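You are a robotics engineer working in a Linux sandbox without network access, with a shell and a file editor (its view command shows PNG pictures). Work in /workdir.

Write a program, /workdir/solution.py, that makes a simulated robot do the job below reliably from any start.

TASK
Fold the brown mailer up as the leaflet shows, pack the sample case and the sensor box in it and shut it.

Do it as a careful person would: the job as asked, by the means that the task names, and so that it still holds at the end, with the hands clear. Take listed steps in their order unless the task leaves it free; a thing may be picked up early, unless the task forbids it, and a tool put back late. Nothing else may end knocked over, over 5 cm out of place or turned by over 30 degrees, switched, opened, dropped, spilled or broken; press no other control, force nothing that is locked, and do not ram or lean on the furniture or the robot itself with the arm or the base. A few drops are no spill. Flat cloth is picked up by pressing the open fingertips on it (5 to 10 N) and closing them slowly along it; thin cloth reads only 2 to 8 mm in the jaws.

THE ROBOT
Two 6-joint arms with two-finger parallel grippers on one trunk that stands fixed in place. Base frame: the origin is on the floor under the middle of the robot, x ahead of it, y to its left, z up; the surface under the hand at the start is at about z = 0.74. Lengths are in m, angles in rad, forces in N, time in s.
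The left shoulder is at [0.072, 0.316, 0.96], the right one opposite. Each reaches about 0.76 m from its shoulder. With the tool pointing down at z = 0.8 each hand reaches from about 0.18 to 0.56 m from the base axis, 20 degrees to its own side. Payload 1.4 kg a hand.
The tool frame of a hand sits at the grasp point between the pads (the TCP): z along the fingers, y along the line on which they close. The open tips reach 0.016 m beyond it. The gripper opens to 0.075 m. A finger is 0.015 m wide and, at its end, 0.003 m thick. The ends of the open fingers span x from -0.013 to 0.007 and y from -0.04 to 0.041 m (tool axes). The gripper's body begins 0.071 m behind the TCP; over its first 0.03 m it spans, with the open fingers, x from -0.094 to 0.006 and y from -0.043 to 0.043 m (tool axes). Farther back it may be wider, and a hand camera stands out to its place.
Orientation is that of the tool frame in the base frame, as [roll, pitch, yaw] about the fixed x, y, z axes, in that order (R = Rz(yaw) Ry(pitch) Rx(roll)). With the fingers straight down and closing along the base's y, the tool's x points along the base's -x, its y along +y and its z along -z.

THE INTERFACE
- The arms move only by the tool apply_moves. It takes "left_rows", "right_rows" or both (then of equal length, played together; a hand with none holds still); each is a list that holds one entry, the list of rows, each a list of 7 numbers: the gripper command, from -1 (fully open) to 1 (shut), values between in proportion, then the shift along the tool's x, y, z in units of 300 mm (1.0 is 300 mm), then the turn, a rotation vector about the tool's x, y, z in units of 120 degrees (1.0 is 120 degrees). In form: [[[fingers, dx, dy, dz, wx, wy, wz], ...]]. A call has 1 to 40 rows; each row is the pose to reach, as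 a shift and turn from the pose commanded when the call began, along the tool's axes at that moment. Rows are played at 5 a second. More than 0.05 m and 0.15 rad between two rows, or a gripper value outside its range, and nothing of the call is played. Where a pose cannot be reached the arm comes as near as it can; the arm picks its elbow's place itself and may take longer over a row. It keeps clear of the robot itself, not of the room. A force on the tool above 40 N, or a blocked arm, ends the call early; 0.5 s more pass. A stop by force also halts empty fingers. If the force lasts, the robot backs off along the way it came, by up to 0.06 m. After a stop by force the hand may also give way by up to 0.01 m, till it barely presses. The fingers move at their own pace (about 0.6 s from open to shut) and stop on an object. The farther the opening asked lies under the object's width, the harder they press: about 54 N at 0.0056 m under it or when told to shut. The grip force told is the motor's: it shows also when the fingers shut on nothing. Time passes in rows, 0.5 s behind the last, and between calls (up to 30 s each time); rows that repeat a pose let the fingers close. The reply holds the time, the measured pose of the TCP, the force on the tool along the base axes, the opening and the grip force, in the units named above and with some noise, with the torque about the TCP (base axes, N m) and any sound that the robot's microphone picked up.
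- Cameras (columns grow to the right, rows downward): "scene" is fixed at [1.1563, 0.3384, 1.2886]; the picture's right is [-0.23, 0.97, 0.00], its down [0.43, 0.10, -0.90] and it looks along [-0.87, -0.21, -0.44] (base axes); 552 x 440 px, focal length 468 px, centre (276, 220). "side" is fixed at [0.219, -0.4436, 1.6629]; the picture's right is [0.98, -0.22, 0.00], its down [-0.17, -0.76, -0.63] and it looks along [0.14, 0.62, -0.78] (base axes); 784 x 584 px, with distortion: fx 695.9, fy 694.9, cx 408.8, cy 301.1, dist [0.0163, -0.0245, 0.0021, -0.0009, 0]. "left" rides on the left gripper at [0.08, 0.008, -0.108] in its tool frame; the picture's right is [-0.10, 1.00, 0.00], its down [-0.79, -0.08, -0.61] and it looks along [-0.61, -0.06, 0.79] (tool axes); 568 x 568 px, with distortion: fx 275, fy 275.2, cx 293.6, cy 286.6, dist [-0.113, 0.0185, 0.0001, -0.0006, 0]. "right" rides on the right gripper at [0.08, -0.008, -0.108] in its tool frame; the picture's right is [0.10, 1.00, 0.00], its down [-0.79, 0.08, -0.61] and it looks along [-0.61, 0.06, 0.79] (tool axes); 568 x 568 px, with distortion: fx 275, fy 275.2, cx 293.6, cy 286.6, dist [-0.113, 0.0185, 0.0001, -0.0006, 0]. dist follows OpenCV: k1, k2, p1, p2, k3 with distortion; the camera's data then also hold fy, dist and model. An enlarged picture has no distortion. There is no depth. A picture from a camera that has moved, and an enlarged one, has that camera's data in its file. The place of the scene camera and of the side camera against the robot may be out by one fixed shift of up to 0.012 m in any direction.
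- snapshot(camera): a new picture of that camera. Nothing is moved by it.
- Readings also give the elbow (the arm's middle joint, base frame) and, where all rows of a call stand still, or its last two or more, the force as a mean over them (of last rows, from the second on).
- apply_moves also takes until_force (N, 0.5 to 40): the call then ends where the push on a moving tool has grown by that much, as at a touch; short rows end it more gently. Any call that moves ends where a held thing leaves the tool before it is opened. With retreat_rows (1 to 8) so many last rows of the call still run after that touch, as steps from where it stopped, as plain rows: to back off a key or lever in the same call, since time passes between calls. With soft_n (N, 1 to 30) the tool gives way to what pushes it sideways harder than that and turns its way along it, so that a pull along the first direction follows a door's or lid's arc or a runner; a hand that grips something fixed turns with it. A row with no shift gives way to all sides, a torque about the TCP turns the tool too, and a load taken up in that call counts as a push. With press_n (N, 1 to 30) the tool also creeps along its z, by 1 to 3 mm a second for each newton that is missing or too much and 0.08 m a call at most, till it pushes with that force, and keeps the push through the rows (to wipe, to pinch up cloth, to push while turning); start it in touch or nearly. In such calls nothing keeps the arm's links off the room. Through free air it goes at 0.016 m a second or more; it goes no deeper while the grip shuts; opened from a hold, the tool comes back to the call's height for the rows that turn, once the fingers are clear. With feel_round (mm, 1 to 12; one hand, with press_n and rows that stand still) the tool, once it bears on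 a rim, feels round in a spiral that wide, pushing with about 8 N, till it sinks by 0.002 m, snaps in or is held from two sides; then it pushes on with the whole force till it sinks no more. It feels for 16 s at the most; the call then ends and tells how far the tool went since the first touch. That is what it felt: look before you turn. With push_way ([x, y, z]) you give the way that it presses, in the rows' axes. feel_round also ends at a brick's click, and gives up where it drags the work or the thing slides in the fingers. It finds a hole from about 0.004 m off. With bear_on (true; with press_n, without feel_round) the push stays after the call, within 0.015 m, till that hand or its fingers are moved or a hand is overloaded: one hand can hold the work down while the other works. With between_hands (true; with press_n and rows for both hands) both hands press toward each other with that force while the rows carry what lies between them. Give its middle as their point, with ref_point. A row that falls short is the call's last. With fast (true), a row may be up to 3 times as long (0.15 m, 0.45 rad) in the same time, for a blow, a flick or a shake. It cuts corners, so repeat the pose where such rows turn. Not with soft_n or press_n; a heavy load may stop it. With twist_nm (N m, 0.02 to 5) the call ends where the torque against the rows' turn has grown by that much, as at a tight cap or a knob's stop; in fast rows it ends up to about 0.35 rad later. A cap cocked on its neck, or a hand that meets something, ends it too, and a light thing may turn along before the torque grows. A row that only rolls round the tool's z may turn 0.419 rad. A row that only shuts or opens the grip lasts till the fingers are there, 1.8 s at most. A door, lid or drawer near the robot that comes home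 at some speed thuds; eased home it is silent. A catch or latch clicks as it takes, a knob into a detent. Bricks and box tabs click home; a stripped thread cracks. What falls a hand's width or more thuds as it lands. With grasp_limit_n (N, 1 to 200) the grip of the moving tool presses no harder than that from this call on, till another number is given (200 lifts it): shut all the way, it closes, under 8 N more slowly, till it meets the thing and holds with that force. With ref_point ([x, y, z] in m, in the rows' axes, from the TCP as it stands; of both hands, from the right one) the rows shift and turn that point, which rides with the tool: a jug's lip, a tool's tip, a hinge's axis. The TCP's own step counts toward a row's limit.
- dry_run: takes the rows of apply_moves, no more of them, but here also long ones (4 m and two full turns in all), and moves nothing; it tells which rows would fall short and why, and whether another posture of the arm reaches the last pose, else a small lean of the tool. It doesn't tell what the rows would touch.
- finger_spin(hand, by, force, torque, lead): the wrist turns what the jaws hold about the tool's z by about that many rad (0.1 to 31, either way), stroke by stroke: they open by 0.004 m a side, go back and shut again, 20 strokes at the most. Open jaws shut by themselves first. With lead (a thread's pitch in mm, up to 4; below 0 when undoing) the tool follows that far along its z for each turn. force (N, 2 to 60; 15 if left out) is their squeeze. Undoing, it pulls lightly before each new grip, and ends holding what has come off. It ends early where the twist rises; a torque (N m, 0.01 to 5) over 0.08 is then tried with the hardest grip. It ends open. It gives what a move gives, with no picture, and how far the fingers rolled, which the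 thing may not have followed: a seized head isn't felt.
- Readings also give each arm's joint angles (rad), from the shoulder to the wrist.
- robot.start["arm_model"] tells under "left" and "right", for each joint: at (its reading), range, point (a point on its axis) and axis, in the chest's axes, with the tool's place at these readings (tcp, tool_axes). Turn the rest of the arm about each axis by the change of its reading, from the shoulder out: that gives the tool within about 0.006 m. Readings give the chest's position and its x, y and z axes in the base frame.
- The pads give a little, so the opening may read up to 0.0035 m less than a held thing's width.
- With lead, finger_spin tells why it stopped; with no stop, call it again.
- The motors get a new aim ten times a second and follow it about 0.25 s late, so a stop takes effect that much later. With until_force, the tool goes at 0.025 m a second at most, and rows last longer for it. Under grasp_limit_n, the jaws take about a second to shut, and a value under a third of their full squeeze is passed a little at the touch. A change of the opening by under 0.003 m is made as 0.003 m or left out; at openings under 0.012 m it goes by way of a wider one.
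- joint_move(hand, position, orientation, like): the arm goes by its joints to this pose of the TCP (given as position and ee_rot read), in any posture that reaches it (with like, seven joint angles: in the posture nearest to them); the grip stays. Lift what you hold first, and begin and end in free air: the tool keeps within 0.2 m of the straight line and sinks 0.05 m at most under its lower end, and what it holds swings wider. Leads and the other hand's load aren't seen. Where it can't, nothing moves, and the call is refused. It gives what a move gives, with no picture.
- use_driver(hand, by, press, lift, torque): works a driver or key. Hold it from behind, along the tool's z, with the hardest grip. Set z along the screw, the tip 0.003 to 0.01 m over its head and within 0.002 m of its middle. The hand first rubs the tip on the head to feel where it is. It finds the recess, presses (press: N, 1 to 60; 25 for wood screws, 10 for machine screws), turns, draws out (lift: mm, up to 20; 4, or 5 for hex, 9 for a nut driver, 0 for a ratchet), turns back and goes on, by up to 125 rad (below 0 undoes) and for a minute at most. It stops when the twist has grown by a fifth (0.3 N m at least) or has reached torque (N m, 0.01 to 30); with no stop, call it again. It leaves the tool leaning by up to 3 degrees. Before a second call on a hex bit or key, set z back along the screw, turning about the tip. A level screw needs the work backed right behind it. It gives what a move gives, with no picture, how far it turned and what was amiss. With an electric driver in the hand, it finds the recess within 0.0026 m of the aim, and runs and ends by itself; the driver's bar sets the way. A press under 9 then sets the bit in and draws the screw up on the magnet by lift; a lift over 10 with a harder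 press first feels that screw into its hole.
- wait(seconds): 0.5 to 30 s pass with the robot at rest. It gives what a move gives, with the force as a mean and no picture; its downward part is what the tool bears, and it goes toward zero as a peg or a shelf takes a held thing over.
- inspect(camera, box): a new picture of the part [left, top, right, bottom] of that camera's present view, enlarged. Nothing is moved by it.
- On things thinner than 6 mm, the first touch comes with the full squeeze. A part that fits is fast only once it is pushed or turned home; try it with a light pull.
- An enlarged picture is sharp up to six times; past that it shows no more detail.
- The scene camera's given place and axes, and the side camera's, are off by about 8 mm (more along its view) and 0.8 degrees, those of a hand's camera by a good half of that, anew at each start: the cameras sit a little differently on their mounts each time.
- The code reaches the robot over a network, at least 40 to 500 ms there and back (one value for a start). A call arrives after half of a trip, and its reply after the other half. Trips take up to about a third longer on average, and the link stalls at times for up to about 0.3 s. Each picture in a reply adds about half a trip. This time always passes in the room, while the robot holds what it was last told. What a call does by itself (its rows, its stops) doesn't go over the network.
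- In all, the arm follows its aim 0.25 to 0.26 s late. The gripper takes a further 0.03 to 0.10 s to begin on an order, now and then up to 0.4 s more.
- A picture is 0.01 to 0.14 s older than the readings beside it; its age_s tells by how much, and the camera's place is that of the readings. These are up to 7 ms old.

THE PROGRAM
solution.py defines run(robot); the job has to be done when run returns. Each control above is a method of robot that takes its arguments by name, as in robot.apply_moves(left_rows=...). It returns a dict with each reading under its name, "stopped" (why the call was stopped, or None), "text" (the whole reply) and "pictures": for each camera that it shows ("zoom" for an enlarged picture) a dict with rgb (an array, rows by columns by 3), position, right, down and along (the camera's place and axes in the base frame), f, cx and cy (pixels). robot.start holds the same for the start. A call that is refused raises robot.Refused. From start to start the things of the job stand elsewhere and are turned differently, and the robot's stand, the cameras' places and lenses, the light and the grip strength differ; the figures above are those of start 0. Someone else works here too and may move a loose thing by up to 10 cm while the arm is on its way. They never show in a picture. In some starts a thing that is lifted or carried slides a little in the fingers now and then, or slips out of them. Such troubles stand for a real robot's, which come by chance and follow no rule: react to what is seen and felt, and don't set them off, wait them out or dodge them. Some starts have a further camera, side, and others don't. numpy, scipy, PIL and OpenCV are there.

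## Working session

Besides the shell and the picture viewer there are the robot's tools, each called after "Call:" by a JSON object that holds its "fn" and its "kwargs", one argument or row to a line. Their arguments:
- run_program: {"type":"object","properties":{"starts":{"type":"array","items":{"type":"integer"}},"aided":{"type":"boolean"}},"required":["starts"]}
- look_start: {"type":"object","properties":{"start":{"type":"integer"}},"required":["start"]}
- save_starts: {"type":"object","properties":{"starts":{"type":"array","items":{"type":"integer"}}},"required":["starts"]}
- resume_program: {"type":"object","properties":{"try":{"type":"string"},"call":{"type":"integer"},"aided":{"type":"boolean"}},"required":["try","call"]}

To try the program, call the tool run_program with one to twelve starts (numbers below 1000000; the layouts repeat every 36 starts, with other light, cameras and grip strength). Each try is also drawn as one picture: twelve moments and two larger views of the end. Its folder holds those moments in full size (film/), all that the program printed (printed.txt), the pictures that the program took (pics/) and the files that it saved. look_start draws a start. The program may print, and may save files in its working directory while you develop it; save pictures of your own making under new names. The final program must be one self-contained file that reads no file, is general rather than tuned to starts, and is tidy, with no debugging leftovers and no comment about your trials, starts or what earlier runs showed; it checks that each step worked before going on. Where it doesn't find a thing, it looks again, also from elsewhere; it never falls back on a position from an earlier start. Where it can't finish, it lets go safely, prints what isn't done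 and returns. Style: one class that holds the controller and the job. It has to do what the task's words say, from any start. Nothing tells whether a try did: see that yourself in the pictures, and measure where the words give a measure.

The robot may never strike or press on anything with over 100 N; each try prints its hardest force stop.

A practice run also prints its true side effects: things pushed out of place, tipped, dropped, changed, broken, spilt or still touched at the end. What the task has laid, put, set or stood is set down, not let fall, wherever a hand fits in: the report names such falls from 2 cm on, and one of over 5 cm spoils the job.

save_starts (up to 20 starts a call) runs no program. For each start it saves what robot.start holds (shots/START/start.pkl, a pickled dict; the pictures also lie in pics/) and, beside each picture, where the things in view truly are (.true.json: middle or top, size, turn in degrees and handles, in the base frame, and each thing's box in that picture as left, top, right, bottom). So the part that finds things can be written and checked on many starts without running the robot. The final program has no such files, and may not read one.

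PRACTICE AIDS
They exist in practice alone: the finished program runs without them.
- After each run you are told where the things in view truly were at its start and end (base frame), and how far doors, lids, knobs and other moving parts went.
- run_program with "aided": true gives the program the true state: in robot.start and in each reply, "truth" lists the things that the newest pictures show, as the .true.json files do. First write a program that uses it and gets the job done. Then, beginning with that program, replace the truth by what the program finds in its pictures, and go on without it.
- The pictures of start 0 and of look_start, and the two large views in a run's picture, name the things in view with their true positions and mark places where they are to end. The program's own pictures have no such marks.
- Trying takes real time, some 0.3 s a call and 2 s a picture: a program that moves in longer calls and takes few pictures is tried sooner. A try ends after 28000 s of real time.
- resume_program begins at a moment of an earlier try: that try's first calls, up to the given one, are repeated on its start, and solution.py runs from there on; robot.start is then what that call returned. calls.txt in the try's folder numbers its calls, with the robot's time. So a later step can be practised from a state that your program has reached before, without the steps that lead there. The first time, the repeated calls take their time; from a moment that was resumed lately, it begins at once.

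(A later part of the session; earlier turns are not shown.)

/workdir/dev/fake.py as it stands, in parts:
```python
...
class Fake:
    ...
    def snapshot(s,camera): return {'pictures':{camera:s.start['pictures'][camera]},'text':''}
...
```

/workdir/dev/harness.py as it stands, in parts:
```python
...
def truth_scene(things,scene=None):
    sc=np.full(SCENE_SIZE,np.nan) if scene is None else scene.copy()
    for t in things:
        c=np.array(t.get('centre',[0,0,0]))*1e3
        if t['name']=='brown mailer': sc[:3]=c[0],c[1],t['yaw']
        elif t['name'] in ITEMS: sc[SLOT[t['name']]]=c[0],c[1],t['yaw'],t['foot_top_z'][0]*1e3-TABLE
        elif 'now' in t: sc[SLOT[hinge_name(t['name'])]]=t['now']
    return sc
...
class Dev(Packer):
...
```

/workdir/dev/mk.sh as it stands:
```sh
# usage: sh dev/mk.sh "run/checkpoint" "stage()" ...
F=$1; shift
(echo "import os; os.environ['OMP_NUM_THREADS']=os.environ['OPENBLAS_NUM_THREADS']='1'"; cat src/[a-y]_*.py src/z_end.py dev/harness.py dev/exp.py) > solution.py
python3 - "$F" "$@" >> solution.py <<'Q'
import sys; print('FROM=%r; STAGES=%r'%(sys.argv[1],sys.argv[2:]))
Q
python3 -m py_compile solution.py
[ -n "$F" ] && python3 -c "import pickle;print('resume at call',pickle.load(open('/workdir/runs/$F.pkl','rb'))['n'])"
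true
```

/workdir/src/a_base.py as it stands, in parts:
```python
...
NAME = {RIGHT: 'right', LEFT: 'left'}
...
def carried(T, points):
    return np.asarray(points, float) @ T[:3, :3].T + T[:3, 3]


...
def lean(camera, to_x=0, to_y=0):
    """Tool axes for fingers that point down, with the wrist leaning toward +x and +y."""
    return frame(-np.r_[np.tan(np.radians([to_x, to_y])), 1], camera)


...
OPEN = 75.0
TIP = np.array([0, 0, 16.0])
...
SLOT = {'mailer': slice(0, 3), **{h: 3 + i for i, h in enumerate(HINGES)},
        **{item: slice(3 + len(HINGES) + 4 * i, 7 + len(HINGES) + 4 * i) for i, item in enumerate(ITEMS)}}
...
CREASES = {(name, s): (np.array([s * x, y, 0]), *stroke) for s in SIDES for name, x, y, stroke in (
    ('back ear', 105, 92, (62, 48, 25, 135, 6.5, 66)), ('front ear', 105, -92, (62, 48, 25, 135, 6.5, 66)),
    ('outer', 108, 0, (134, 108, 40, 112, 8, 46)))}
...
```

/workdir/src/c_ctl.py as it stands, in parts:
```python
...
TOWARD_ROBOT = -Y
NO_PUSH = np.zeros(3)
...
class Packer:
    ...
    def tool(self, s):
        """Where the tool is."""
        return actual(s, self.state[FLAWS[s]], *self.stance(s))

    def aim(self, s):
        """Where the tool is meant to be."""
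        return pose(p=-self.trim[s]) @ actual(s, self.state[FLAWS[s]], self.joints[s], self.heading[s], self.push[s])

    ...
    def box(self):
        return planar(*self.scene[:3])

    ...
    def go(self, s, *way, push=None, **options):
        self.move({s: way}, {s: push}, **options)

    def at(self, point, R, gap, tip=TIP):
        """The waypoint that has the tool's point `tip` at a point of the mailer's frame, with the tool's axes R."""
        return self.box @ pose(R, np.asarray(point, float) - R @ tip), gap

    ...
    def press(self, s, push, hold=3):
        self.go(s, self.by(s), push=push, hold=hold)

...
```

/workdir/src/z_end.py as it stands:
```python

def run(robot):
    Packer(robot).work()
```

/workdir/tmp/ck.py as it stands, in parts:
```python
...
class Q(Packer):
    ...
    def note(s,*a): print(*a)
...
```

```bash
cd /workdir; cat > dev/exp.py <<'E'
def _pry(b,force,lstep,s=1,z0=-1,down=2,ease=True,tilt=5,top=28):
    panel=('outer',s); hinge=CREASES[panel][0]; out=s*X; edge=134
    R0=np.linalg.inv(b.box)@b.aim(s); flip=1 if R0[1,0]<0 else -1
    def arc(z,radius=134):
        R=lean(flip*TOWARD_ROBOT,s*tilt,0); return b.at(hinge+np.sqrt(radius**2-max(z,0)**2)*out+z*Z,R,OPEN,TIP+np.sign(R[:,1]@out)*OPEN/2*Y)
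    L=[]
    def tell(t):
        T=np.linalg.inv(b.box)@b.tool(s); tip=carried(T,TIP+np.sign(T[0,1]*s)*OPEN/2*Y); tr=truth_scene(b.truth); F=b.box[:3,:3].T@b.reply[NAME[s]+'_force']
        L.append('%s x%.0f z%.1f F%.0f,%.0f [%.0f %.0f %.0f]'%(t,s*tip[0],tip[2],s*F[0],F[2],*tr[[SLOT[(n,s)] for n in('outer','ridge','inner')]]))
    b.go(s,arc(40,152),push=NO_PUSH); b.robot.snapshot(camera=NAME[s])
    b.go(s,arc(12,146),arc(z0,143),arc(z0),step=3,hold=0); b.press(s,-force*out-down*Z); tell('edge')
    if ease: b.go(s,arc(4),push=-force*(out+0.2*Z),step=0.7,hold=0); tell('ease')
    b.go(s,arc(top),push=-force*(out+0.2*Z),step=lstep,hold=0); tell('lift')
    b.note((force,lstep,z0,down,tilt),*L)
    b.go(s,arc(10),push=-2*out,step=6); b.go(s,arc(12,150),push=NO_PUSH)
Dev.pry=_pry
E
sh dev/mk.sh "103_start0/mishap175" "pry(8,8)" "pry(8,8)" "pry(8,4)" "pry(8,4)" "pry(8,2)" "pry(11,8)" "pry(11,4)" "pry(8,8,z0=-3)" "pry(8,8,down=0,z0=-3)" "pry(8,8,tilt=15)" "pry(8,8,tilt=25)" "pry(6,8,tilt=25)" "pry(8,8,tilt=-5)"
```

```text
resume at call 175
```

Call:
{"fn": "resume_program", "kwargs": {
  "try": "103_start0",
  "call": 175,
  "aided": true
}}

```text
start 0: the program ran to its end; ended at 565 s after 104 calls; force stops 0; side effects: mailer is still touched; picture: runs/104_start0/film.png
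truly, at the start (base frame, m): brown mailer middle [0.276, 0.125, 0.741], turned -59.0 degrees; sample case middle [0.415, 0.515, 0.749], turned 140.0 degrees; brown mailer inside top [0.279, 0.127, 0.743], turned -59.0 degrees; sensor box middle [0.397, -0.258, 0.75], turned -43.0 degrees; brown mailer left inner wall middle [0.166, 0.307, 0.741], turned to 0.0 degrees (shut 90.0, open 0.0); brown mailer left wall top middle [0.184, 0.276, 0.741], turned to 0.0 degrees (shut 90.0, open 0.0); brown mailer left back ear middle [0.29, 0.291, 0.741], turned to 0.0 degrees (shut 90.0, open 0.0); brown mailer left lid wing middle [0.383, 0.331, 0.741], turned to 0.0 degrees (shut 90.0, open 0.0); brown mailer left outer wall middle [0.203, 0.246, 0.741], turned to 0.0 degrees (shut 90.0, open 0.0); brown mailer right inner wall middle [0.385, -0.057, 0.741], turned to 0.0 degrees (shut 90.0, open 0.0); brown mailer right front ear middle [0.262, -0.041, 0.741], turned to -0.0 degrees (shut 90.0, open 0.0); brown mailer left front ear middle [0.122, 0.19, 0.741], turned to -0.0 degrees (shut 90.0, open 0.0); brown mailer right wall top middle [0.367, -0.027, 0.741], turned to 0.0 degrees (shut 90.0, open 0.0); brown mailer right outer wall middle [0.349, 0.004, 0.741], turned to 0.0 degrees (shut 90.0, open 0.0)
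truly, at the end (base frame, m): brown mailer middle [0.317, -0.003, 0.741], turned -89.0 degrees; sample case middle [0.415, 0.515, 0.749], turned 140.0 degrees; brown mailer inside top [0.321, -0.002, 0.743], turned -89.0 degrees; sensor box middle [0.39, -0.378, 0.75], turned -30.0 degrees; brown mailer right inner wall middle [0.319, -0.215, 0.742], turned to 0.3 degrees (shut 90.0, open 0.0); brown mailer right wall top middle [0.318, -0.179, 0.742], turned to -0.0 degrees (shut 90.0, open 0.0); brown mailer right outer wall middle [0.318, -0.144, 0.742], turned to 0.0 degrees (shut 90.0, open 0.0); brown mailer left outer wall middle [0.315, 0.138, 0.742], turned to 0.0 degrees (shut 90.0, open 0.0); brown mailer front wall middle [0.218, -0.003, 0.741], turned to 0.0 degrees (shut 90.0, open 0.0); brown mailer left front ear middle [0.218, 0.113, 0.769], turned to 67.3 degrees (shut 90.0, open 0.0); brown mailer back wall middle [0.416, -0.002, 0.741], turned to 0.0 degrees (shut 90.0, open 0.0); brown mailer left back ear middle [0.413, 0.115, 0.769], turned to 66.0 degrees (shut 90.0, open 0.0); brown mailer left wall top middle [0.315, 0.174, 0.742], turned to -0.0 degrees (shut 90.0, open 0.0); brown mailer right back ear middle [0.415, -0.119, 0.769], turned to 65.1 degrees (shut 90.0, open 0.0); brown mailer right front ear middle [0.22, -0.12, 0.769], turned to 67.2 degrees (shut 90.0, open 0.0); brown mailer left inner wall middle [0.315, 0.21, 0.742], turned to -0.0 degrees (shut 90.0, open 0.0)
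truly, parts that move: brown mailer left inner wall turns from 90 (shut) to 0 (open) degrees: 0 at the start, 0 to 0 on the way, -0 at the end; brown mailer left wall top turns from 90 (shut) to 0 (open) degrees: 0 at the start, 0 to 0 on the way, -0 at the end; brown mailer left back ear turns from 90 (shut) to 0 (open) degrees: 0 at the start, 0 to 130.5 on the way, 66 at the end; brown mailer left lid wing turns from 90 (shut) to 0 (open) degrees: 0 at the start, 0 to 0 on the way, 0 at the end; brown mailer left outer wall turns from 90 (shut) to 0 (open) degrees: 0 at the start, 0 to 0 on the way, 0 at the end; brown mailer right inner wall turns from 90 (shut) to 0 (open) degrees: 0 at the start, -0.5 to 12 on the way, 0.3 at the end; brown mailer right front ear turns from 90 (shut) to 0 (open) degrees: -0 at the start, -0 to 132.9 on the way, 67.2 at the end; brown mailer left front ear turns from 90 (shut) to 0 (open) degrees: -0 at the start, -0 to 133.4 on the way, 67.3 at the end
```

```bash
cd /workdir; grep -v "==\|CHECK" runs/104_start0/log.txt | cut -c1-170
```

```text
181 (8, 8, -1, 2, 5) edge x248 z0.1 F9,8 [0 -0 -0] ease x242 z3.4 F5,-4 [1 -0 -0] lift x239 z26.1 F8,-3 [3 8 8]
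189 (8, 8, -1, 2, 5) edge x251 z0.1 F9,8 [-0 1 1] ease x242 z3.6 F8,-4 [1 1 1] lift x238 z26.9 F8,-2 [4 9 8]
197 (8, 4, -1, 2, 5) edge x245 z0.3 F9,7 [0 1 1] ease x242 z3.1 F7,-4 [1 1 1] lift x237 z26.9 F7,-3 [4 9 8]
205 (8, 4, -1, 2, 5) edge x248 z0.2 F9,7 [-0 0 1] ease x242 z2.3 F8,-5 [1 0 1] lift x238 z27.5 F7,-2 [4 9 8]
213 (8, 2, -1, 2, 5) edge x247 z0.3 F8,8 [-0 0 1] ease x242 z3.1 F9,-4 [1 0 1] lift x238 z26.6 F8,-2 [4 9 8]
221 (11, 8, -1, 2, 5) edge x242 z0.2 F10,7 [0 1 1] ease x242 z2.2 F10,-3 [1 1 1] lift x237 z26.4 F10,-2 [0 12 12]
229 (11, 4, -1, 2, 5) edge x248 z0.7 F11,7 [-0 0 1] ease x242 z2.5 F9,-5 [1 0 1] lift x237 z26.2 F9,-2 [1 11 11]
237 (8, 8, -3, 2, 5) edge x252 z0.2 F9,7 [-0 0 1] ease x242 z3.6 F7,-3 [1 0 1] lift x238 z26.4 F7,-3 [4 8 8]
245 (8, 8, -3, 0, 5) edge x246 z0.4 F9,7 [-0 1 1] ease x242 z2.7 F6,-5 [1 1 1] lift x238 z26.3 F7,-3 [4 9 8]
253 (8, 8, -1, 2, 15) edge x250 z0.8 F12,10 [0 1 1] ease x241 z1.5 F6,-5 [1 1 1] lift x237 z27.0 F7,-2 [5 8 8]
261 (8, 8, -1, 2, 25) edge x240 z1.3 F9,8 [0 1 1] ease x240 z1.8 F7,-4 [1 1 1] lift x236 z28.1 F6,-4 [6 8 8]
269 (6, 8, -1, 2, 25) edge x252 z1.2 F11,9 [0 1 1] ease x241 z1.7 F4,-4 [0 1 1] lift x238 z26.9 F5,-3 [7 6 6]
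277 (8, 8, -1, 2, -5) edge x254 z12.7 F13,15 [-0 -0 1] ease x204 z3.6 F1,-2 [0 -0 0] lift x201 z22.9 F1,-4 [0 -0 0]
```

```bash
cd /workdir; cat > dev/exp.py <<'E'
def _pry(b,force,seq,s=1,tilt=5,step=8):
    panel=('outer',s); hinge=CREASES[panel][0]; out=s*X; edge=134
    R0=np.linalg.inv(b.box)@b.aim(s); flip=1 if R0[1,0]<0 else -1
    def arc(z,radius=134,tilt=tilt):
        R=lean(flip*TOWARD_ROBOT,s*tilt,0); return b.at(hinge+np.sqrt(radius**2-max(z,0)**2)*out+z*Z,R,OPEN,TIP+np.sign(R[:,1]@out)*OPEN/2*Y)
    L=[]
    def tell(t):
        T=np.linalg.inv(b.box)@b.tool(s); tip=carried(T,TIP+np.sign(T[0,1]*s)*OPEN/2*Y); tr=truth_scene(b.truth); F=b.box[:3,:3].T@b.reply[NAME[s]+'_force']
        L.append('%s x%.0f z%.0f F%.0f [%.0f %.0f %.0f]'%(t,s*tip[0],tip[2],s*F[0],*tr[[SLOT[(n,s)] for n in('outer','ridge','inner')]]))
    b.go(s,arc(40,152),push=NO_PUSH); b.robot.snapshot(camera=NAME[s])
    b.go(s,arc(12,146),arc(-1,143),arc(-1),step=3,hold=0); b.press(s,-force*out-2*Z)
    b.go(s,arc(4),push=-force*(out+0.2*Z),step=0.7,hold=0)
    for z,f,t in seq: b.go(s,arc(z,134,t),push=-f*out-max(0,f-4)*0.4*Z,step=step,hold=0); tell(f)
    b.note(force,tilt,*L)
    b.go(s,arc(10),push=-2*out,step=6); b.go(s,arc(12,150),push=NO_PUSH)
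Dev.pry=_pry
E
sh dev/mk.sh "103_start0/mishap175" "pry(8,[(28,8,5),(29,5,5),(30,3.5,5),(31,2.5,5)])" "pry(8,[(28,8,5),(42,3.5,10)])" "pry(8,[(28,8,5),(42,3.5,5)])" "pry(8,[(15,8,5),(15,5,25),(30,4,25),(40,4,25)])" "pry(7,[(15,7,20),(30,5,20),(40,4,20)],tilt=20)" "pry(8,[(28,8,5),(35,6,5),(42,5,5),(50,4,5),(60,3.5,5),(70,3.5,5),(82,3.5,5)])"
```

```text
resume at call 175
```

Call:
{"fn": "resume_program", "kwargs": {
  "try": "103_start0",
  "call": 175,
  "aided": true
}}

```text
start 0: the program ran to its end; ended at 484 s after 64 calls; force stops 0; side effects: mailer is still touched; picture: runs/105_start0/film.png
truly, at the start (base frame, m): brown mailer middle [0.276, 0.125, 0.741], turned -59.0 degrees; sample case middle [0.415, 0.515, 0.749], turned 140.0 degrees; brown mailer inside top [0.279, 0.127, 0.743], turned -59.0 degrees; sensor box middle [0.397, -0.258, 0.75], turned -43.0 degrees; brown mailer left inner wall middle [0.166, 0.307, 0.741], turned to 0.0 degrees (shut 90.0, open 0.0); brown mailer left wall top middle [0.184, 0.276, 0.741], turned to 0.0 degrees (shut 90.0, open 0.0); brown mailer left back ear middle [0.29, 0.291, 0.741], turned to 0.0 degrees (shut 90.0, open 0.0); brown mailer left lid wing middle [0.383, 0.331, 0.741], turned to 0.0 degrees (shut 90.0, open 0.0); brown mailer left outer wall middle [0.203, 0.246, 0.741], turned to 0.0 degrees (shut 90.0, open 0.0); brown mailer right inner wall middle [0.385, -0.057, 0.741], turned to 0.0 degrees (shut 90.0, open 0.0); brown mailer right front ear middle [0.262, -0.041, 0.741], turned to -0.0 degrees (shut 90.0, open 0.0); brown mailer left front ear middle [0.122, 0.19, 0.741], turned to -0.0 degrees (shut 90.0, open 0.0); brown mailer right wall top middle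 [0.367, -0.027, 0.741], turned to 0.0 degrees (shut 90.0, open 0.0); brown mailer right outer wall middle [0.349, 0.004, 0.741], turned to 0.0 degrees (shut 90.0, open 0.0)
truly, at the end (base frame, m): brown mailer middle [0.317, -0.002, 0.741], turned -89.0 degrees; sample case middle [0.415, 0.515, 0.749], turned 140.0 degrees; brown mailer inside top [0.321, -0.002, 0.743], turned -89.0 degrees; sensor box middle [0.39, -0.378, 0.75], turned -30.0 degrees; brown mailer right inner wall middle [0.318, -0.214, 0.752], turned to -0.5 degrees (shut 90.0, open 0.0); brown mailer right wall top middle [0.318, -0.179, 0.749], turned to -0.7 degrees (shut 90.0, open 0.0); brown mailer right outer wall middle [0.318, -0.143, 0.745], turned to 6.3 degrees (shut 90.0, open 0.0); brown mailer left outer wall middle [0.315, 0.139, 0.742], turned to 0.0 degrees (shut 90.0, open 0.0); brown mailer front wall middle [0.218, -0.003, 0.741], turned to 0.0 degrees (shut 90.0, open 0.0); brown mailer left front ear middle [0.218, 0.113, 0.769], turned to 67.3 degrees (shut 90.0, open 0.0); brown mailer back wall middle [0.416, -0.002, 0.741], turned to 0.0 degrees (shut 90.0, open 0.0); brown mailer left back ear middle [0.413, 0.116, 0.769], turned to 66.0 degrees (shut 90.0, open 0.0); brown mailer left wall top middle [0.315, 0.174, 0.742], turned to -0.0 degrees (shut 90.0, open 0.0); brown mailer right front ear middle [0.22, -0.12, 0.769], turned to 67.2 degrees (shut 90.0, open 0.0); brown mailer right back ear middle [0.415, -0.119, 0.769], turned to 65.1 degrees (shut 90.0, open 0.0); brown mailer left inner wall middle [0.315, 0.21, 0.742], turned to -0.0 degrees (shut 90.0, open 0.0)
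truly, parts that move: brown mailer left inner wall turns from 90 (shut) to 0 (open) degrees: 0 at the start, 0 to 0 on the way, -0 at the end; brown mailer left wall top turns from 90 (shut) to 0 (open) degrees: 0 at the start, 0 to 0 on the way, -0 at the end; brown mailer left back ear turns from 90 (shut) to 0 (open) degrees: 0 at the start, 0 to 66.1 on the way, 66 at the end; brown mailer left lid wing turns from 90 (shut) to 0 (open) degrees: 0 at the start, 0 to 0 on the way, 0 at the end; brown mailer left outer wall turns from 90 (shut) to 0 (open) degrees: 0 at the start, 0 to 0 on the way, 0 at the end; brown mailer right inner wall turns from 90 (shut) to 0 (open) degrees: 0 at the start, -0.5 to 10.2 on the way, -0.5 at the end; brown mailer right front ear turns from 90 (shut) to 0 (open) degrees: -0 at the start, -0 to 67.2 on the way, 67.2 at the end; brown mailer left front ear turns from 90 (shut) to 0 (open) degrees: -0 at the start, -0 to 67.3 on the way, 67.3 at the end
```

```bash
cd /workdir; grep -v "==\|CHECK" runs/105_start0/log.txt | cut -c1-250
```

```text
184 8 5 8 x239 z26 F8 [3 8 8] 5 x238 z28 F5 [4 8 8] 3.5 x238 z30 F3 [5 8 8] 2.5 x238 z31 F3 [6 8 7]
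193 8 5 8 x237 z26 F7 [4 9 9] 3.5 x232 z42 F1 [11 9 9]
202 8 5 8 x238 z26 F8 [4 8 8] 3.5 x234 z43 F4 [11 9 8]
213 8 5 8 x240 z14 F8 [3 4 4] 5 x240 z14 F3 [3 4 4] 4 x238 z30 F3 [8 6 5] 4 x234 z40 F3 [11 8 7]
223 7 20 7 x240 z14 F6 [4 3 3] 5 x238 z29 F4 [8 6 5] 4 x234 z39 F3 [11 7 7]
237 8 5 8 x238 z27 F8 [4 9 8] 6 x236 z34 F6 [7 9 9] 5 x233 z43 F5 [10 10 9] 4 x231 z49 F3 [13 10 9] 3.5 x226 z60 F3 [17 11 10] 3.5 x220 z70 F3 [22 11 10] 3.5 x212 z81 F2 [29 11 10]
```

```bash
cd /workdir; ls; wc src/*.py; cat dev/exp.py | head -80; cat dev/mk.sh
```

```text
__pycache__
dev
old
pics
runs
shots
solution.py
src
start0
tmp
   329   2308  15222 src/a_base.py
   265   2038  15043 src/b_see.py
   435   2615  22401 src/c_ctl.py
   291   1717  14952 src/d_job.py
   264   1624  13983 src/e_fold.py
   215   1232  10932 src/e_walls.py
   112    672   5489 src/f_pack.py
   163    947   8416 src/g_shut.py
     3      3     42 src/z_end.py
  2077  13156 106480 total
def _pry(b,force,seq,s=1,tilt=5,step=8):
    panel=('outer',s); hinge=CREASES[panel][0]; out=s*X; edge=134
    R0=np.linalg.inv(b.box)@b.aim(s); flip=1 if R0[1,0]<0 else -1
    def arc(z,radius=134,tilt=tilt):
        R=lean(flip*TOWARD_ROBOT,s*tilt,0); return b.at(hinge+np.sqrt(radius**2-max(z,0)**2)*out+z*Z,R,OPEN,TIP+np.sign(R[:,1]@out)*OPEN/2*Y)
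    L=[]
    def tell(t):
        T=np.linalg.inv(b.box)@b.tool(s); tip=carried(T,TIP+np.sign(T[0,1]*s)*OPEN/2*Y); tr=truth_scene(b.truth); F=b.box[:3,:3].T@b.reply[NAME[s]+'_force']
        L.append('%s x%.0f z%.0f F%.0f [%.0f %.0f %.0f]'%(t,s*tip[0],tip[2],s*F[0],*tr[[SLOT[(n,s)] for n in('outer','ridge','inner')]]))
    b.go(s,arc(40,152),push=NO_PUSH); b.robot.snapshot(camera=NAME[s])
    b.go(s,arc(12,146),arc(-1,143),arc(-1),step=3,hold=0); b.press(s,-force*out-2*Z)
    b.go(s,arc(4),push=-force*(out+0.2*Z),step=0.7,hold=0)
    for z,f,t in seq: b.go(s,arc(z,134,t),push=-f*out-max(0,f-4)*0.4*Z,step=step,hold=0); tell(f)
    b.note(force,tilt,*L)
    b.go(s,arc(10),push=-2*out,step=6); b.go(s,arc(12,150),push=NO_PUSH)
Dev.pry=_pry
# usage: sh dev/mk.sh "run/checkpoint" "stage()" ...
F=$1; shift
(echo "import os; os.environ['OMP_NUM_THREADS']=os.environ['OPENBLAS_NUM_THREADS']='1'"; cat src/[a-y]_*.py src/z_end.py dev/harness.py dev/exp.py) > solution.py
python3 - "$F" "$@" >> solution.py <<'Q'
import sys; print('FROM=%r; STAGES=%r'%(sys.argv[1],sys.argv[2:]))
Q
python3 -m py_compile solution.py
[ -n "$F" ] && python3 -c "import pickle;print('resume at call',pickle.load(open('/workdir/runs/$F.pkl','rb'))['n'])"
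true
```

```bash
cd /workdir; cat src/e_fold.py
```

```text
    # ------------------------------------------------------------ the flat blank

    def holder(self, s, busy, line=0, aside=45):
        """A waypoint for pressing the blank down near a line y = const, with room for the other hand, or None."""
        def pressing(x, y, out, ahead, roll):
            R = lean(about(Z, s * roll) @ -X, ahead, -s * out)
            return pose(R, carried(self.box, (x, y, CARD)) + 7 * np.hypot(*R[:2, 2]) * Z - R @ TIP), 0

        def ways(waypoint):
            return {s: [(pose(p=45 * Z) @ waypoint[0], 0), waypoint, self.strained(s, waypoint, -28 * Z)], -s: busy}

        spots = np.vstack([grid((-80, -45, 0, 45, 80), (-98, -45, 0, 45, 98, 165)), grid((-140, 140), (-40, 0, 40))])
        usual = -aside * s * self.box[1, :2]
        spots = [(x, y, np.linalg.norm(usual - (x, y))) for x, y in spots if abs(y - line) < 95
                 and leeway(self.posture(s, pressing(x, y, 20, 0, 0)[0])) > -0.25]
        variants = sorted(itertools.product(spots, (20, 30, 10, 40, 0), (0, -15, 15, -30), (0, -45, 45)),
                          key=lambda v: v[0][2] / 4 + abs(v[1] - 20) + abs(v[2]) + abs(v[3]) / 3)
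        return self.choose((pressing(x, y, *rest) for (x, y, _), *rest in variants), ways, 30)

    def bear_down(self, s, waypoint, force):
        self.travel(s, (pose(p=25 * Z) @ waypoint[0], 0))
        self.go(s, waypoint, step=6, hold=0)
        self.press(s, -force * Z)

    def ease_off(self, s, height=45):
        if self.push[s].any():
            self.press(s, NO_PUSH, hold=2)
            self.go(s, self.by(s, height * Z), hold=0)

    def prying(self, panel, flip, lean_by):
        """Waypoints of the outer of the open fingers for each phase of creasing an ear or a side wall."""
        (hinge, edge, radius, slant, top, *_), out = CREASES[panel], panel[1] * X

        def arc(angle, radius, tilt=5, z=0):
            (cos, sin), R = polar(angle), lean(flip * TOWARD_ROBOT, panel[1] * tilt, lean_by)
            point = hinge + radius * (cos * out + sin * Z) + (z + 5 * abs(R[1, 2])) * Z
            return self.at(point, R, OPEN, TIP + np.sign(R[:, 1] @ out) * OPEN / 2 * Y)

        low, sweep = 1600 / edge, [arc(angle, radius, slant, 3 + slant / 10) for angle in np.linspace(0, top, 10)]
        return {'hover': [arc(self.value(panel) / 2, edge + 16, z=30)],
                'touch': [arc(0, edge + 12, z=12), arc(0, edge + 9, z=-1), arc(0, edge, z=-1)],
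                'ease': [arc(0, edge, z=4)],
                'lift': [arc(low / 2, edge), arc(low, edge)],
                'bend': [arc(low + (38 - low) * k, edge * (1 - 0.04 * k), 5 + 15 * k) for k in (0.33, 0.67, 1)],
                'sweep': [arc(35, edge + 25), arc(15, edge + 25, slant), arc(0, edge + 15, slant, 8), *sweep],
                'leave': [*sweep[-2:4:-1], arc(50, edge + 15, slant), arc(55, edge + 30, 15, 10)]}

    def plan_crease(self, panel):
        """Hand, its phases and the other hand's hold for creasing a panel where the blank lies, or None."""
        def busy(phases):
            return [*phases['hover'], phases['touch'][-1], *phases['sweep'][1:3], phases['sweep'][-1]]

        hinge = CREASES[panel][0]
        for s in sorted(SIDES, key=lambda t: np.linalg.norm(SHOULDER[t] - carried(self.box, hinge * (1.4, 1, 0)))):
            ways = (self.prying(panel, flip, lean_by) for lean_by in (0, 10, -10, 20, -20, 30, -30) for flip in SIDES)
            phases = self.choose(ways, lambda phases: {s: busy(phases)})
            held = self.push[-s].any() and abs(self.fingertip(-s)[1] - hinge[1]) < 102
            if phases and held and self.spare({s: busy(phases), -s: [self.by(-s)]}) > 20:
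                return s, phases, self.by(-s)
            hold = phases and self.holder(-s, busy(phases), hinge[1])
            if hold:
                return s, phases, hold
        return None

    def creased(self, panel):
        return self.value(panel) > 0.75 * CREASES[panel][-1]

    def crease(self, panel):
        """While one hand holds the blank down, lift an ear or a side wall by its edge and bend it over till it stays up."""
        out, (*_, least, rest) = panel[1] * X, CREASES[panel]
        for force in least + np.array([0, 1.5, 3, 0]):
            if self.creased(panel):
                return
            plan = self.plan_crease(panel)
            if plan is None:
                raise RuntimeError(f'the {panel[0]} is out of reach')
            s, phases, hold = plan
            before = np.linalg.inv(self.box)
            if not (self.push[-s].any() and np.allclose(hold[0], self.aim(-s))):
                for t in SIDES:
                    self.ease_off(t)
                self.approach({s: self.shifted(*phases['hover'], 30 * Z), -s: self.shifted(hold, 25 * Z)})
                self.sight(-s)
                self.bear_down(-s, (self.box @ before @ hold[0], 0), 28)
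            self.travel(s, *phases['hover'])
            self.doubt('mailer', NUDGED)
            self.sight(s)
            phases = {name: [(self.box @ before @ T, gap) for T, gap in way] for name, way in phases.items()}
            if self.value(panel) < 10:
                self.go(s, *phases['touch'], step=3, hold=0)
                self.press(s, -force * out - 2 * Z)
                self.rep(s,'edge')
                if self.lag(s) @ out < -10:
                    raise RuntimeError('the finger missed the edge, or the blank slid')
                self.go(s, *phases['ease'], push=-force * (out + 0.2 * Z), step=0.7, hold=0)
                self.go(s, *phases['lift'], push=-force * (out + 0.2 * Z), step=8, hold=0)
                self.go(s, *phases['bend'], push=-3.5 * out, step=8)
                self.rep(s,'pried')
            self.go(s, *phases['sweep'][:3], push=NO_PUSH, hold=0)
            self.go(s, *phases['sweep'][3:], step=10)
            self.rep(s,'swept')
            self.go(s, *phases['leave'], step=15)
            self.expect({panel: rest}, 8)
            self.doubt(PANELS[panel][0] if panel in EARS else ('ridge', panel[1]), 1 if panel in EARS else 5)
            self.sight(s, {}, {panel: rest / 2}, {panel: 5})
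        if not self.creased(panel):
            raise RuntimeError(f'the {panel[0]} does not stay up')

    def by_ear(self, ear, lean_by, flip=1, depth=35, along=35):
        """Waypoints, by the angles of the ear and its wall, for a hand that pinches an ear from its free end."""
        wall, s = ear[0].split()[0], ear[1]
        point = s * (105 + depth), (66.5 + along) * (1 if wall == 'back' else -1)
        way = np.array([-s, -1]) * polar(lean_by)

        def pinch(angle, wall_angle=self.value(wall), gap=0, back=0):
            return self.pinching(ear, {wall: wall_angle, ear: angle}, point, way, (0, -flip), gap, back)

        return pinch

    def take(self, s, pinch, *angles, back=45):
        """Close the fingers on a panel, after a look from just short of it."""
        self.travel(s, pinch(*angles, gap=56, back=back))
        self.doubt('mailer', NUDGED / 2)
        self.sight(s)
        self.go(s, pinch(*angles, gap=56), step=10, hold=0)
        self.go(s, pinch(*angles), hold=4)
        self.rep(s,'pinch')
        self.check_pinch(s)

    def check_pinch(self, s):
        if not 0.8 < self.read_gap(s) < 5:
            raise RuntimeError('the fingers missed the card')

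    def release(self, s, waypoint, gap=56, back=45):
        self.go(s, waypoint, step=10, hold=0)
        self.go(s, (waypoint[0], gap), push=NO_PUSH, hold=3)
        self.go(s, self.by(s, back=back))

    def along(self, way, poses):
        """Waypoints that keep their place on the mailer while it goes through poses."""
        return [(pose_ @ np.linalg.inv(self.box) @ T, gap) for (T, gap), pose_ in zip(way, poses)]

    def lies_at(self, x, slack):
        """Whether the mailer lies square before the robot, x away."""
        miss = self.value('mailer') - (x, 0, -90)
        return (abs(np.r_[miss[:2], wrapped(miss[2])]) < slack * np.array([7, 12, 2.5])).all()

    def toward(self, x, count, lateness=1):
        """Poses of the mailer on its way to lying square before the robot, x away."""
        now = self.value('mailer')
        way = np.array([x - now[0], -now[1], wrapped(-90 - now[2])])
        return [planar(*now + way * (k / count) ** lateness) for k in range(1, count + 1)]

    def haul(self, ways, poses, **options):
        """Take the mailer, which the hands pinch, through poses on the table, and the hands through waypoints on it."""
        self.move({s: self.along(way, poses) for s, way in ways.items()}, **{'step': 14, 'turn': 4, **options})
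        self.state[SCENE][:3] = flat(poses[-1])
        self.doubt('mailer', NUDGED * 1.5)

    def plan_haul(self, plan):
        """The ear, hand and pinch that take the blank farthest along a plan, the ear's angle, and how far."""
        offers = []
        for ear in EARS:
            raised = self.value(ear) > 50
            if not raised and (carried(self.box, CREASES[ear][0] + 65 * ear[1] * X)[0] < self.depth - 530
                               or self.plan_crease(ear) is None):
                continue
            for lean_by, angle, flip, s in itertools.product((0, 15, -15, 30, -30), (85, 65, 105), SIDES, SIDES):
                pinch = self.by_ear(ear, lean_by, flip)
                way = [[pinch(angle), pinch(75, gap=56, back=45)], [pinch(angle), pinch(angle, gap=56, back=45)]]
                count = len([*itertools.takewhile(lambda T: self.spare(
                    {s: self.along(way[T is not plan[0]], [T, T])}) > 15, plan)])
                offers.append((count - (not raised) * min(2, count / 3), ear, s, pinch, angle, count))
                if count == len(plan):
                    break
        offers = [offer for offer in offers if offer[-1] >= min(len(plan), 5)]
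        return max(offers, key=lambda offer: offer[0])[1:] if offers else None

    def shoves(self, goal):
        """Pushes on the blank's rim, as the fingertip's track and the blank's poses, the most helpful first."""
        offers, items = [], placed(self.scene)
        for x, y, u, v in RIM:
            point, way = np.array([x, y, 0]), -np.array([u, v, 0])
            turn = np.cross(point - PIVOT, way)[2] / 150 ** 2
            step = pose(p=PIVOT) @ planar(*way[:2], np.degrees(turn)) @ pose(p=-PIVOT)
            step = np.linalg.matrix_power(step, int(20 / (1 + (150 * turn) ** 2)))
            poses = [self.box]
            while len(poses) < 7:
                poses.append(poses[-1] @ step)
                outline = carried(poses[-1], OUTLINE)
                if outline[:, 0].max() > self.depth - 5 or min(
                        from_things(np.c_[outline, np.zeros(len(outline))], items)[len(PANELS):]) < 12:
                    break
                track = np.array([carried(self.box, point - 20 * way), *[carried(T, point - 5 * way) for T in poses]])
                if sample(self.table, table_cell(track)).min() > 15 and len(poses) > 2:
                    offers.append((np.square(outline - carried(goal, OUTLINE)).mean(), track, poses[-1]))
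        return [offer[1:] for offer in sorted(offers, key=lambda offer: offer[0])]

    def shove(self, goal):
        """Push the blank some way toward a pose with the shut fingertips, which trail on the table."""
        for track, after in self.shoves(goal):
            def trailing(s, tilt, roll):
                R = lean(about(Z, roll) @ unit(SHOULDER[s] - track[0]), *tilt * unit(track[-1] - track[0])[:2])
                return s, [(pose(R, point + 7 * np.hypot(*R[:2, 2]) * Z - R @ TIP), 0) for point in track]

            variants = itertools.starmap(trailing, itertools.product(SIDES, (12, 24), (0, 60, -60)))
            s, way = self.choose(variants, lambda variant: dict([variant])) or (None, None)
            if way and self.headroom(s, self.posture(s, pose(p=30 * Z) @ way[0][0]), 0) > 15:
                break
        else:
            raise RuntimeError('the blank is out of reach')
        self.retire(-s)
        self.bear_down(s, way[0], 2.5)
        self.rep(s,'down')
        self.go(s, *way[1:], step=7)
        self.rep(s,'shoved')
        self.ease_off(s)
        self.retire(s)
        place, _ = self.search('blank', [self.shoot(t) for t in SIDES], flat(after), (70, 70, 25))
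        self.believe('mailer', place, (10, 10, 3))
        for t in SIDES:
            self.sight(t)

    def place_blank(self, slack=1):
        """Bring the flat blank before the robot with its lid pointing away, leading it by a raised ear."""
        goal = np.array([self.flat_x, 0, -90])
        for _ in range(16):
            if self.lies_at(self.flat_x, slack):
                return
            slack = 1
            self.tell=False
            plan = self.slide_plan(goal)
            for t in SIDES:
                self.ease_off(t)
            offer = self.plan_haul(plan)
            if offer is None:
                self.note('shove',self.value('mailer'))
                self.shove(plan[:7][-1])
                continue
            ear, s, pinch, angle, count = offer
            self.tell=True; self.note('haul',ear,s,angle,count,len(self.slide_plan(goal)))
            self.crease(ear)
            for t in SIDES:
                self.ease_off(t)
            self.retire(-s)
            self.take(s, pinch, 75)
            self.go(s, pinch(angle), hold=0)
            self.haul({s: [pinch(angle)] * count}, self.slide_plan(goal)[:count], hold=2)
            self.rep(s,'hauled')
            self.release(s, pinch(angle))
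            self.doubt(ear, 5)
            self.sight(s)
        raise RuntimeError('the blank does not come into place')

    def crease_blank(self):
        """Place the blank, and crease its ears and side walls."""
        self.place_blank()
        for panel in (*EARS, ('outer', RIGHT), ('outer', LEFT)):
            if not self.creased(panel):
                self.place_blank(3)
                self.crease(panel)
        for s in SIDES:
            self.ease_off(s)
```

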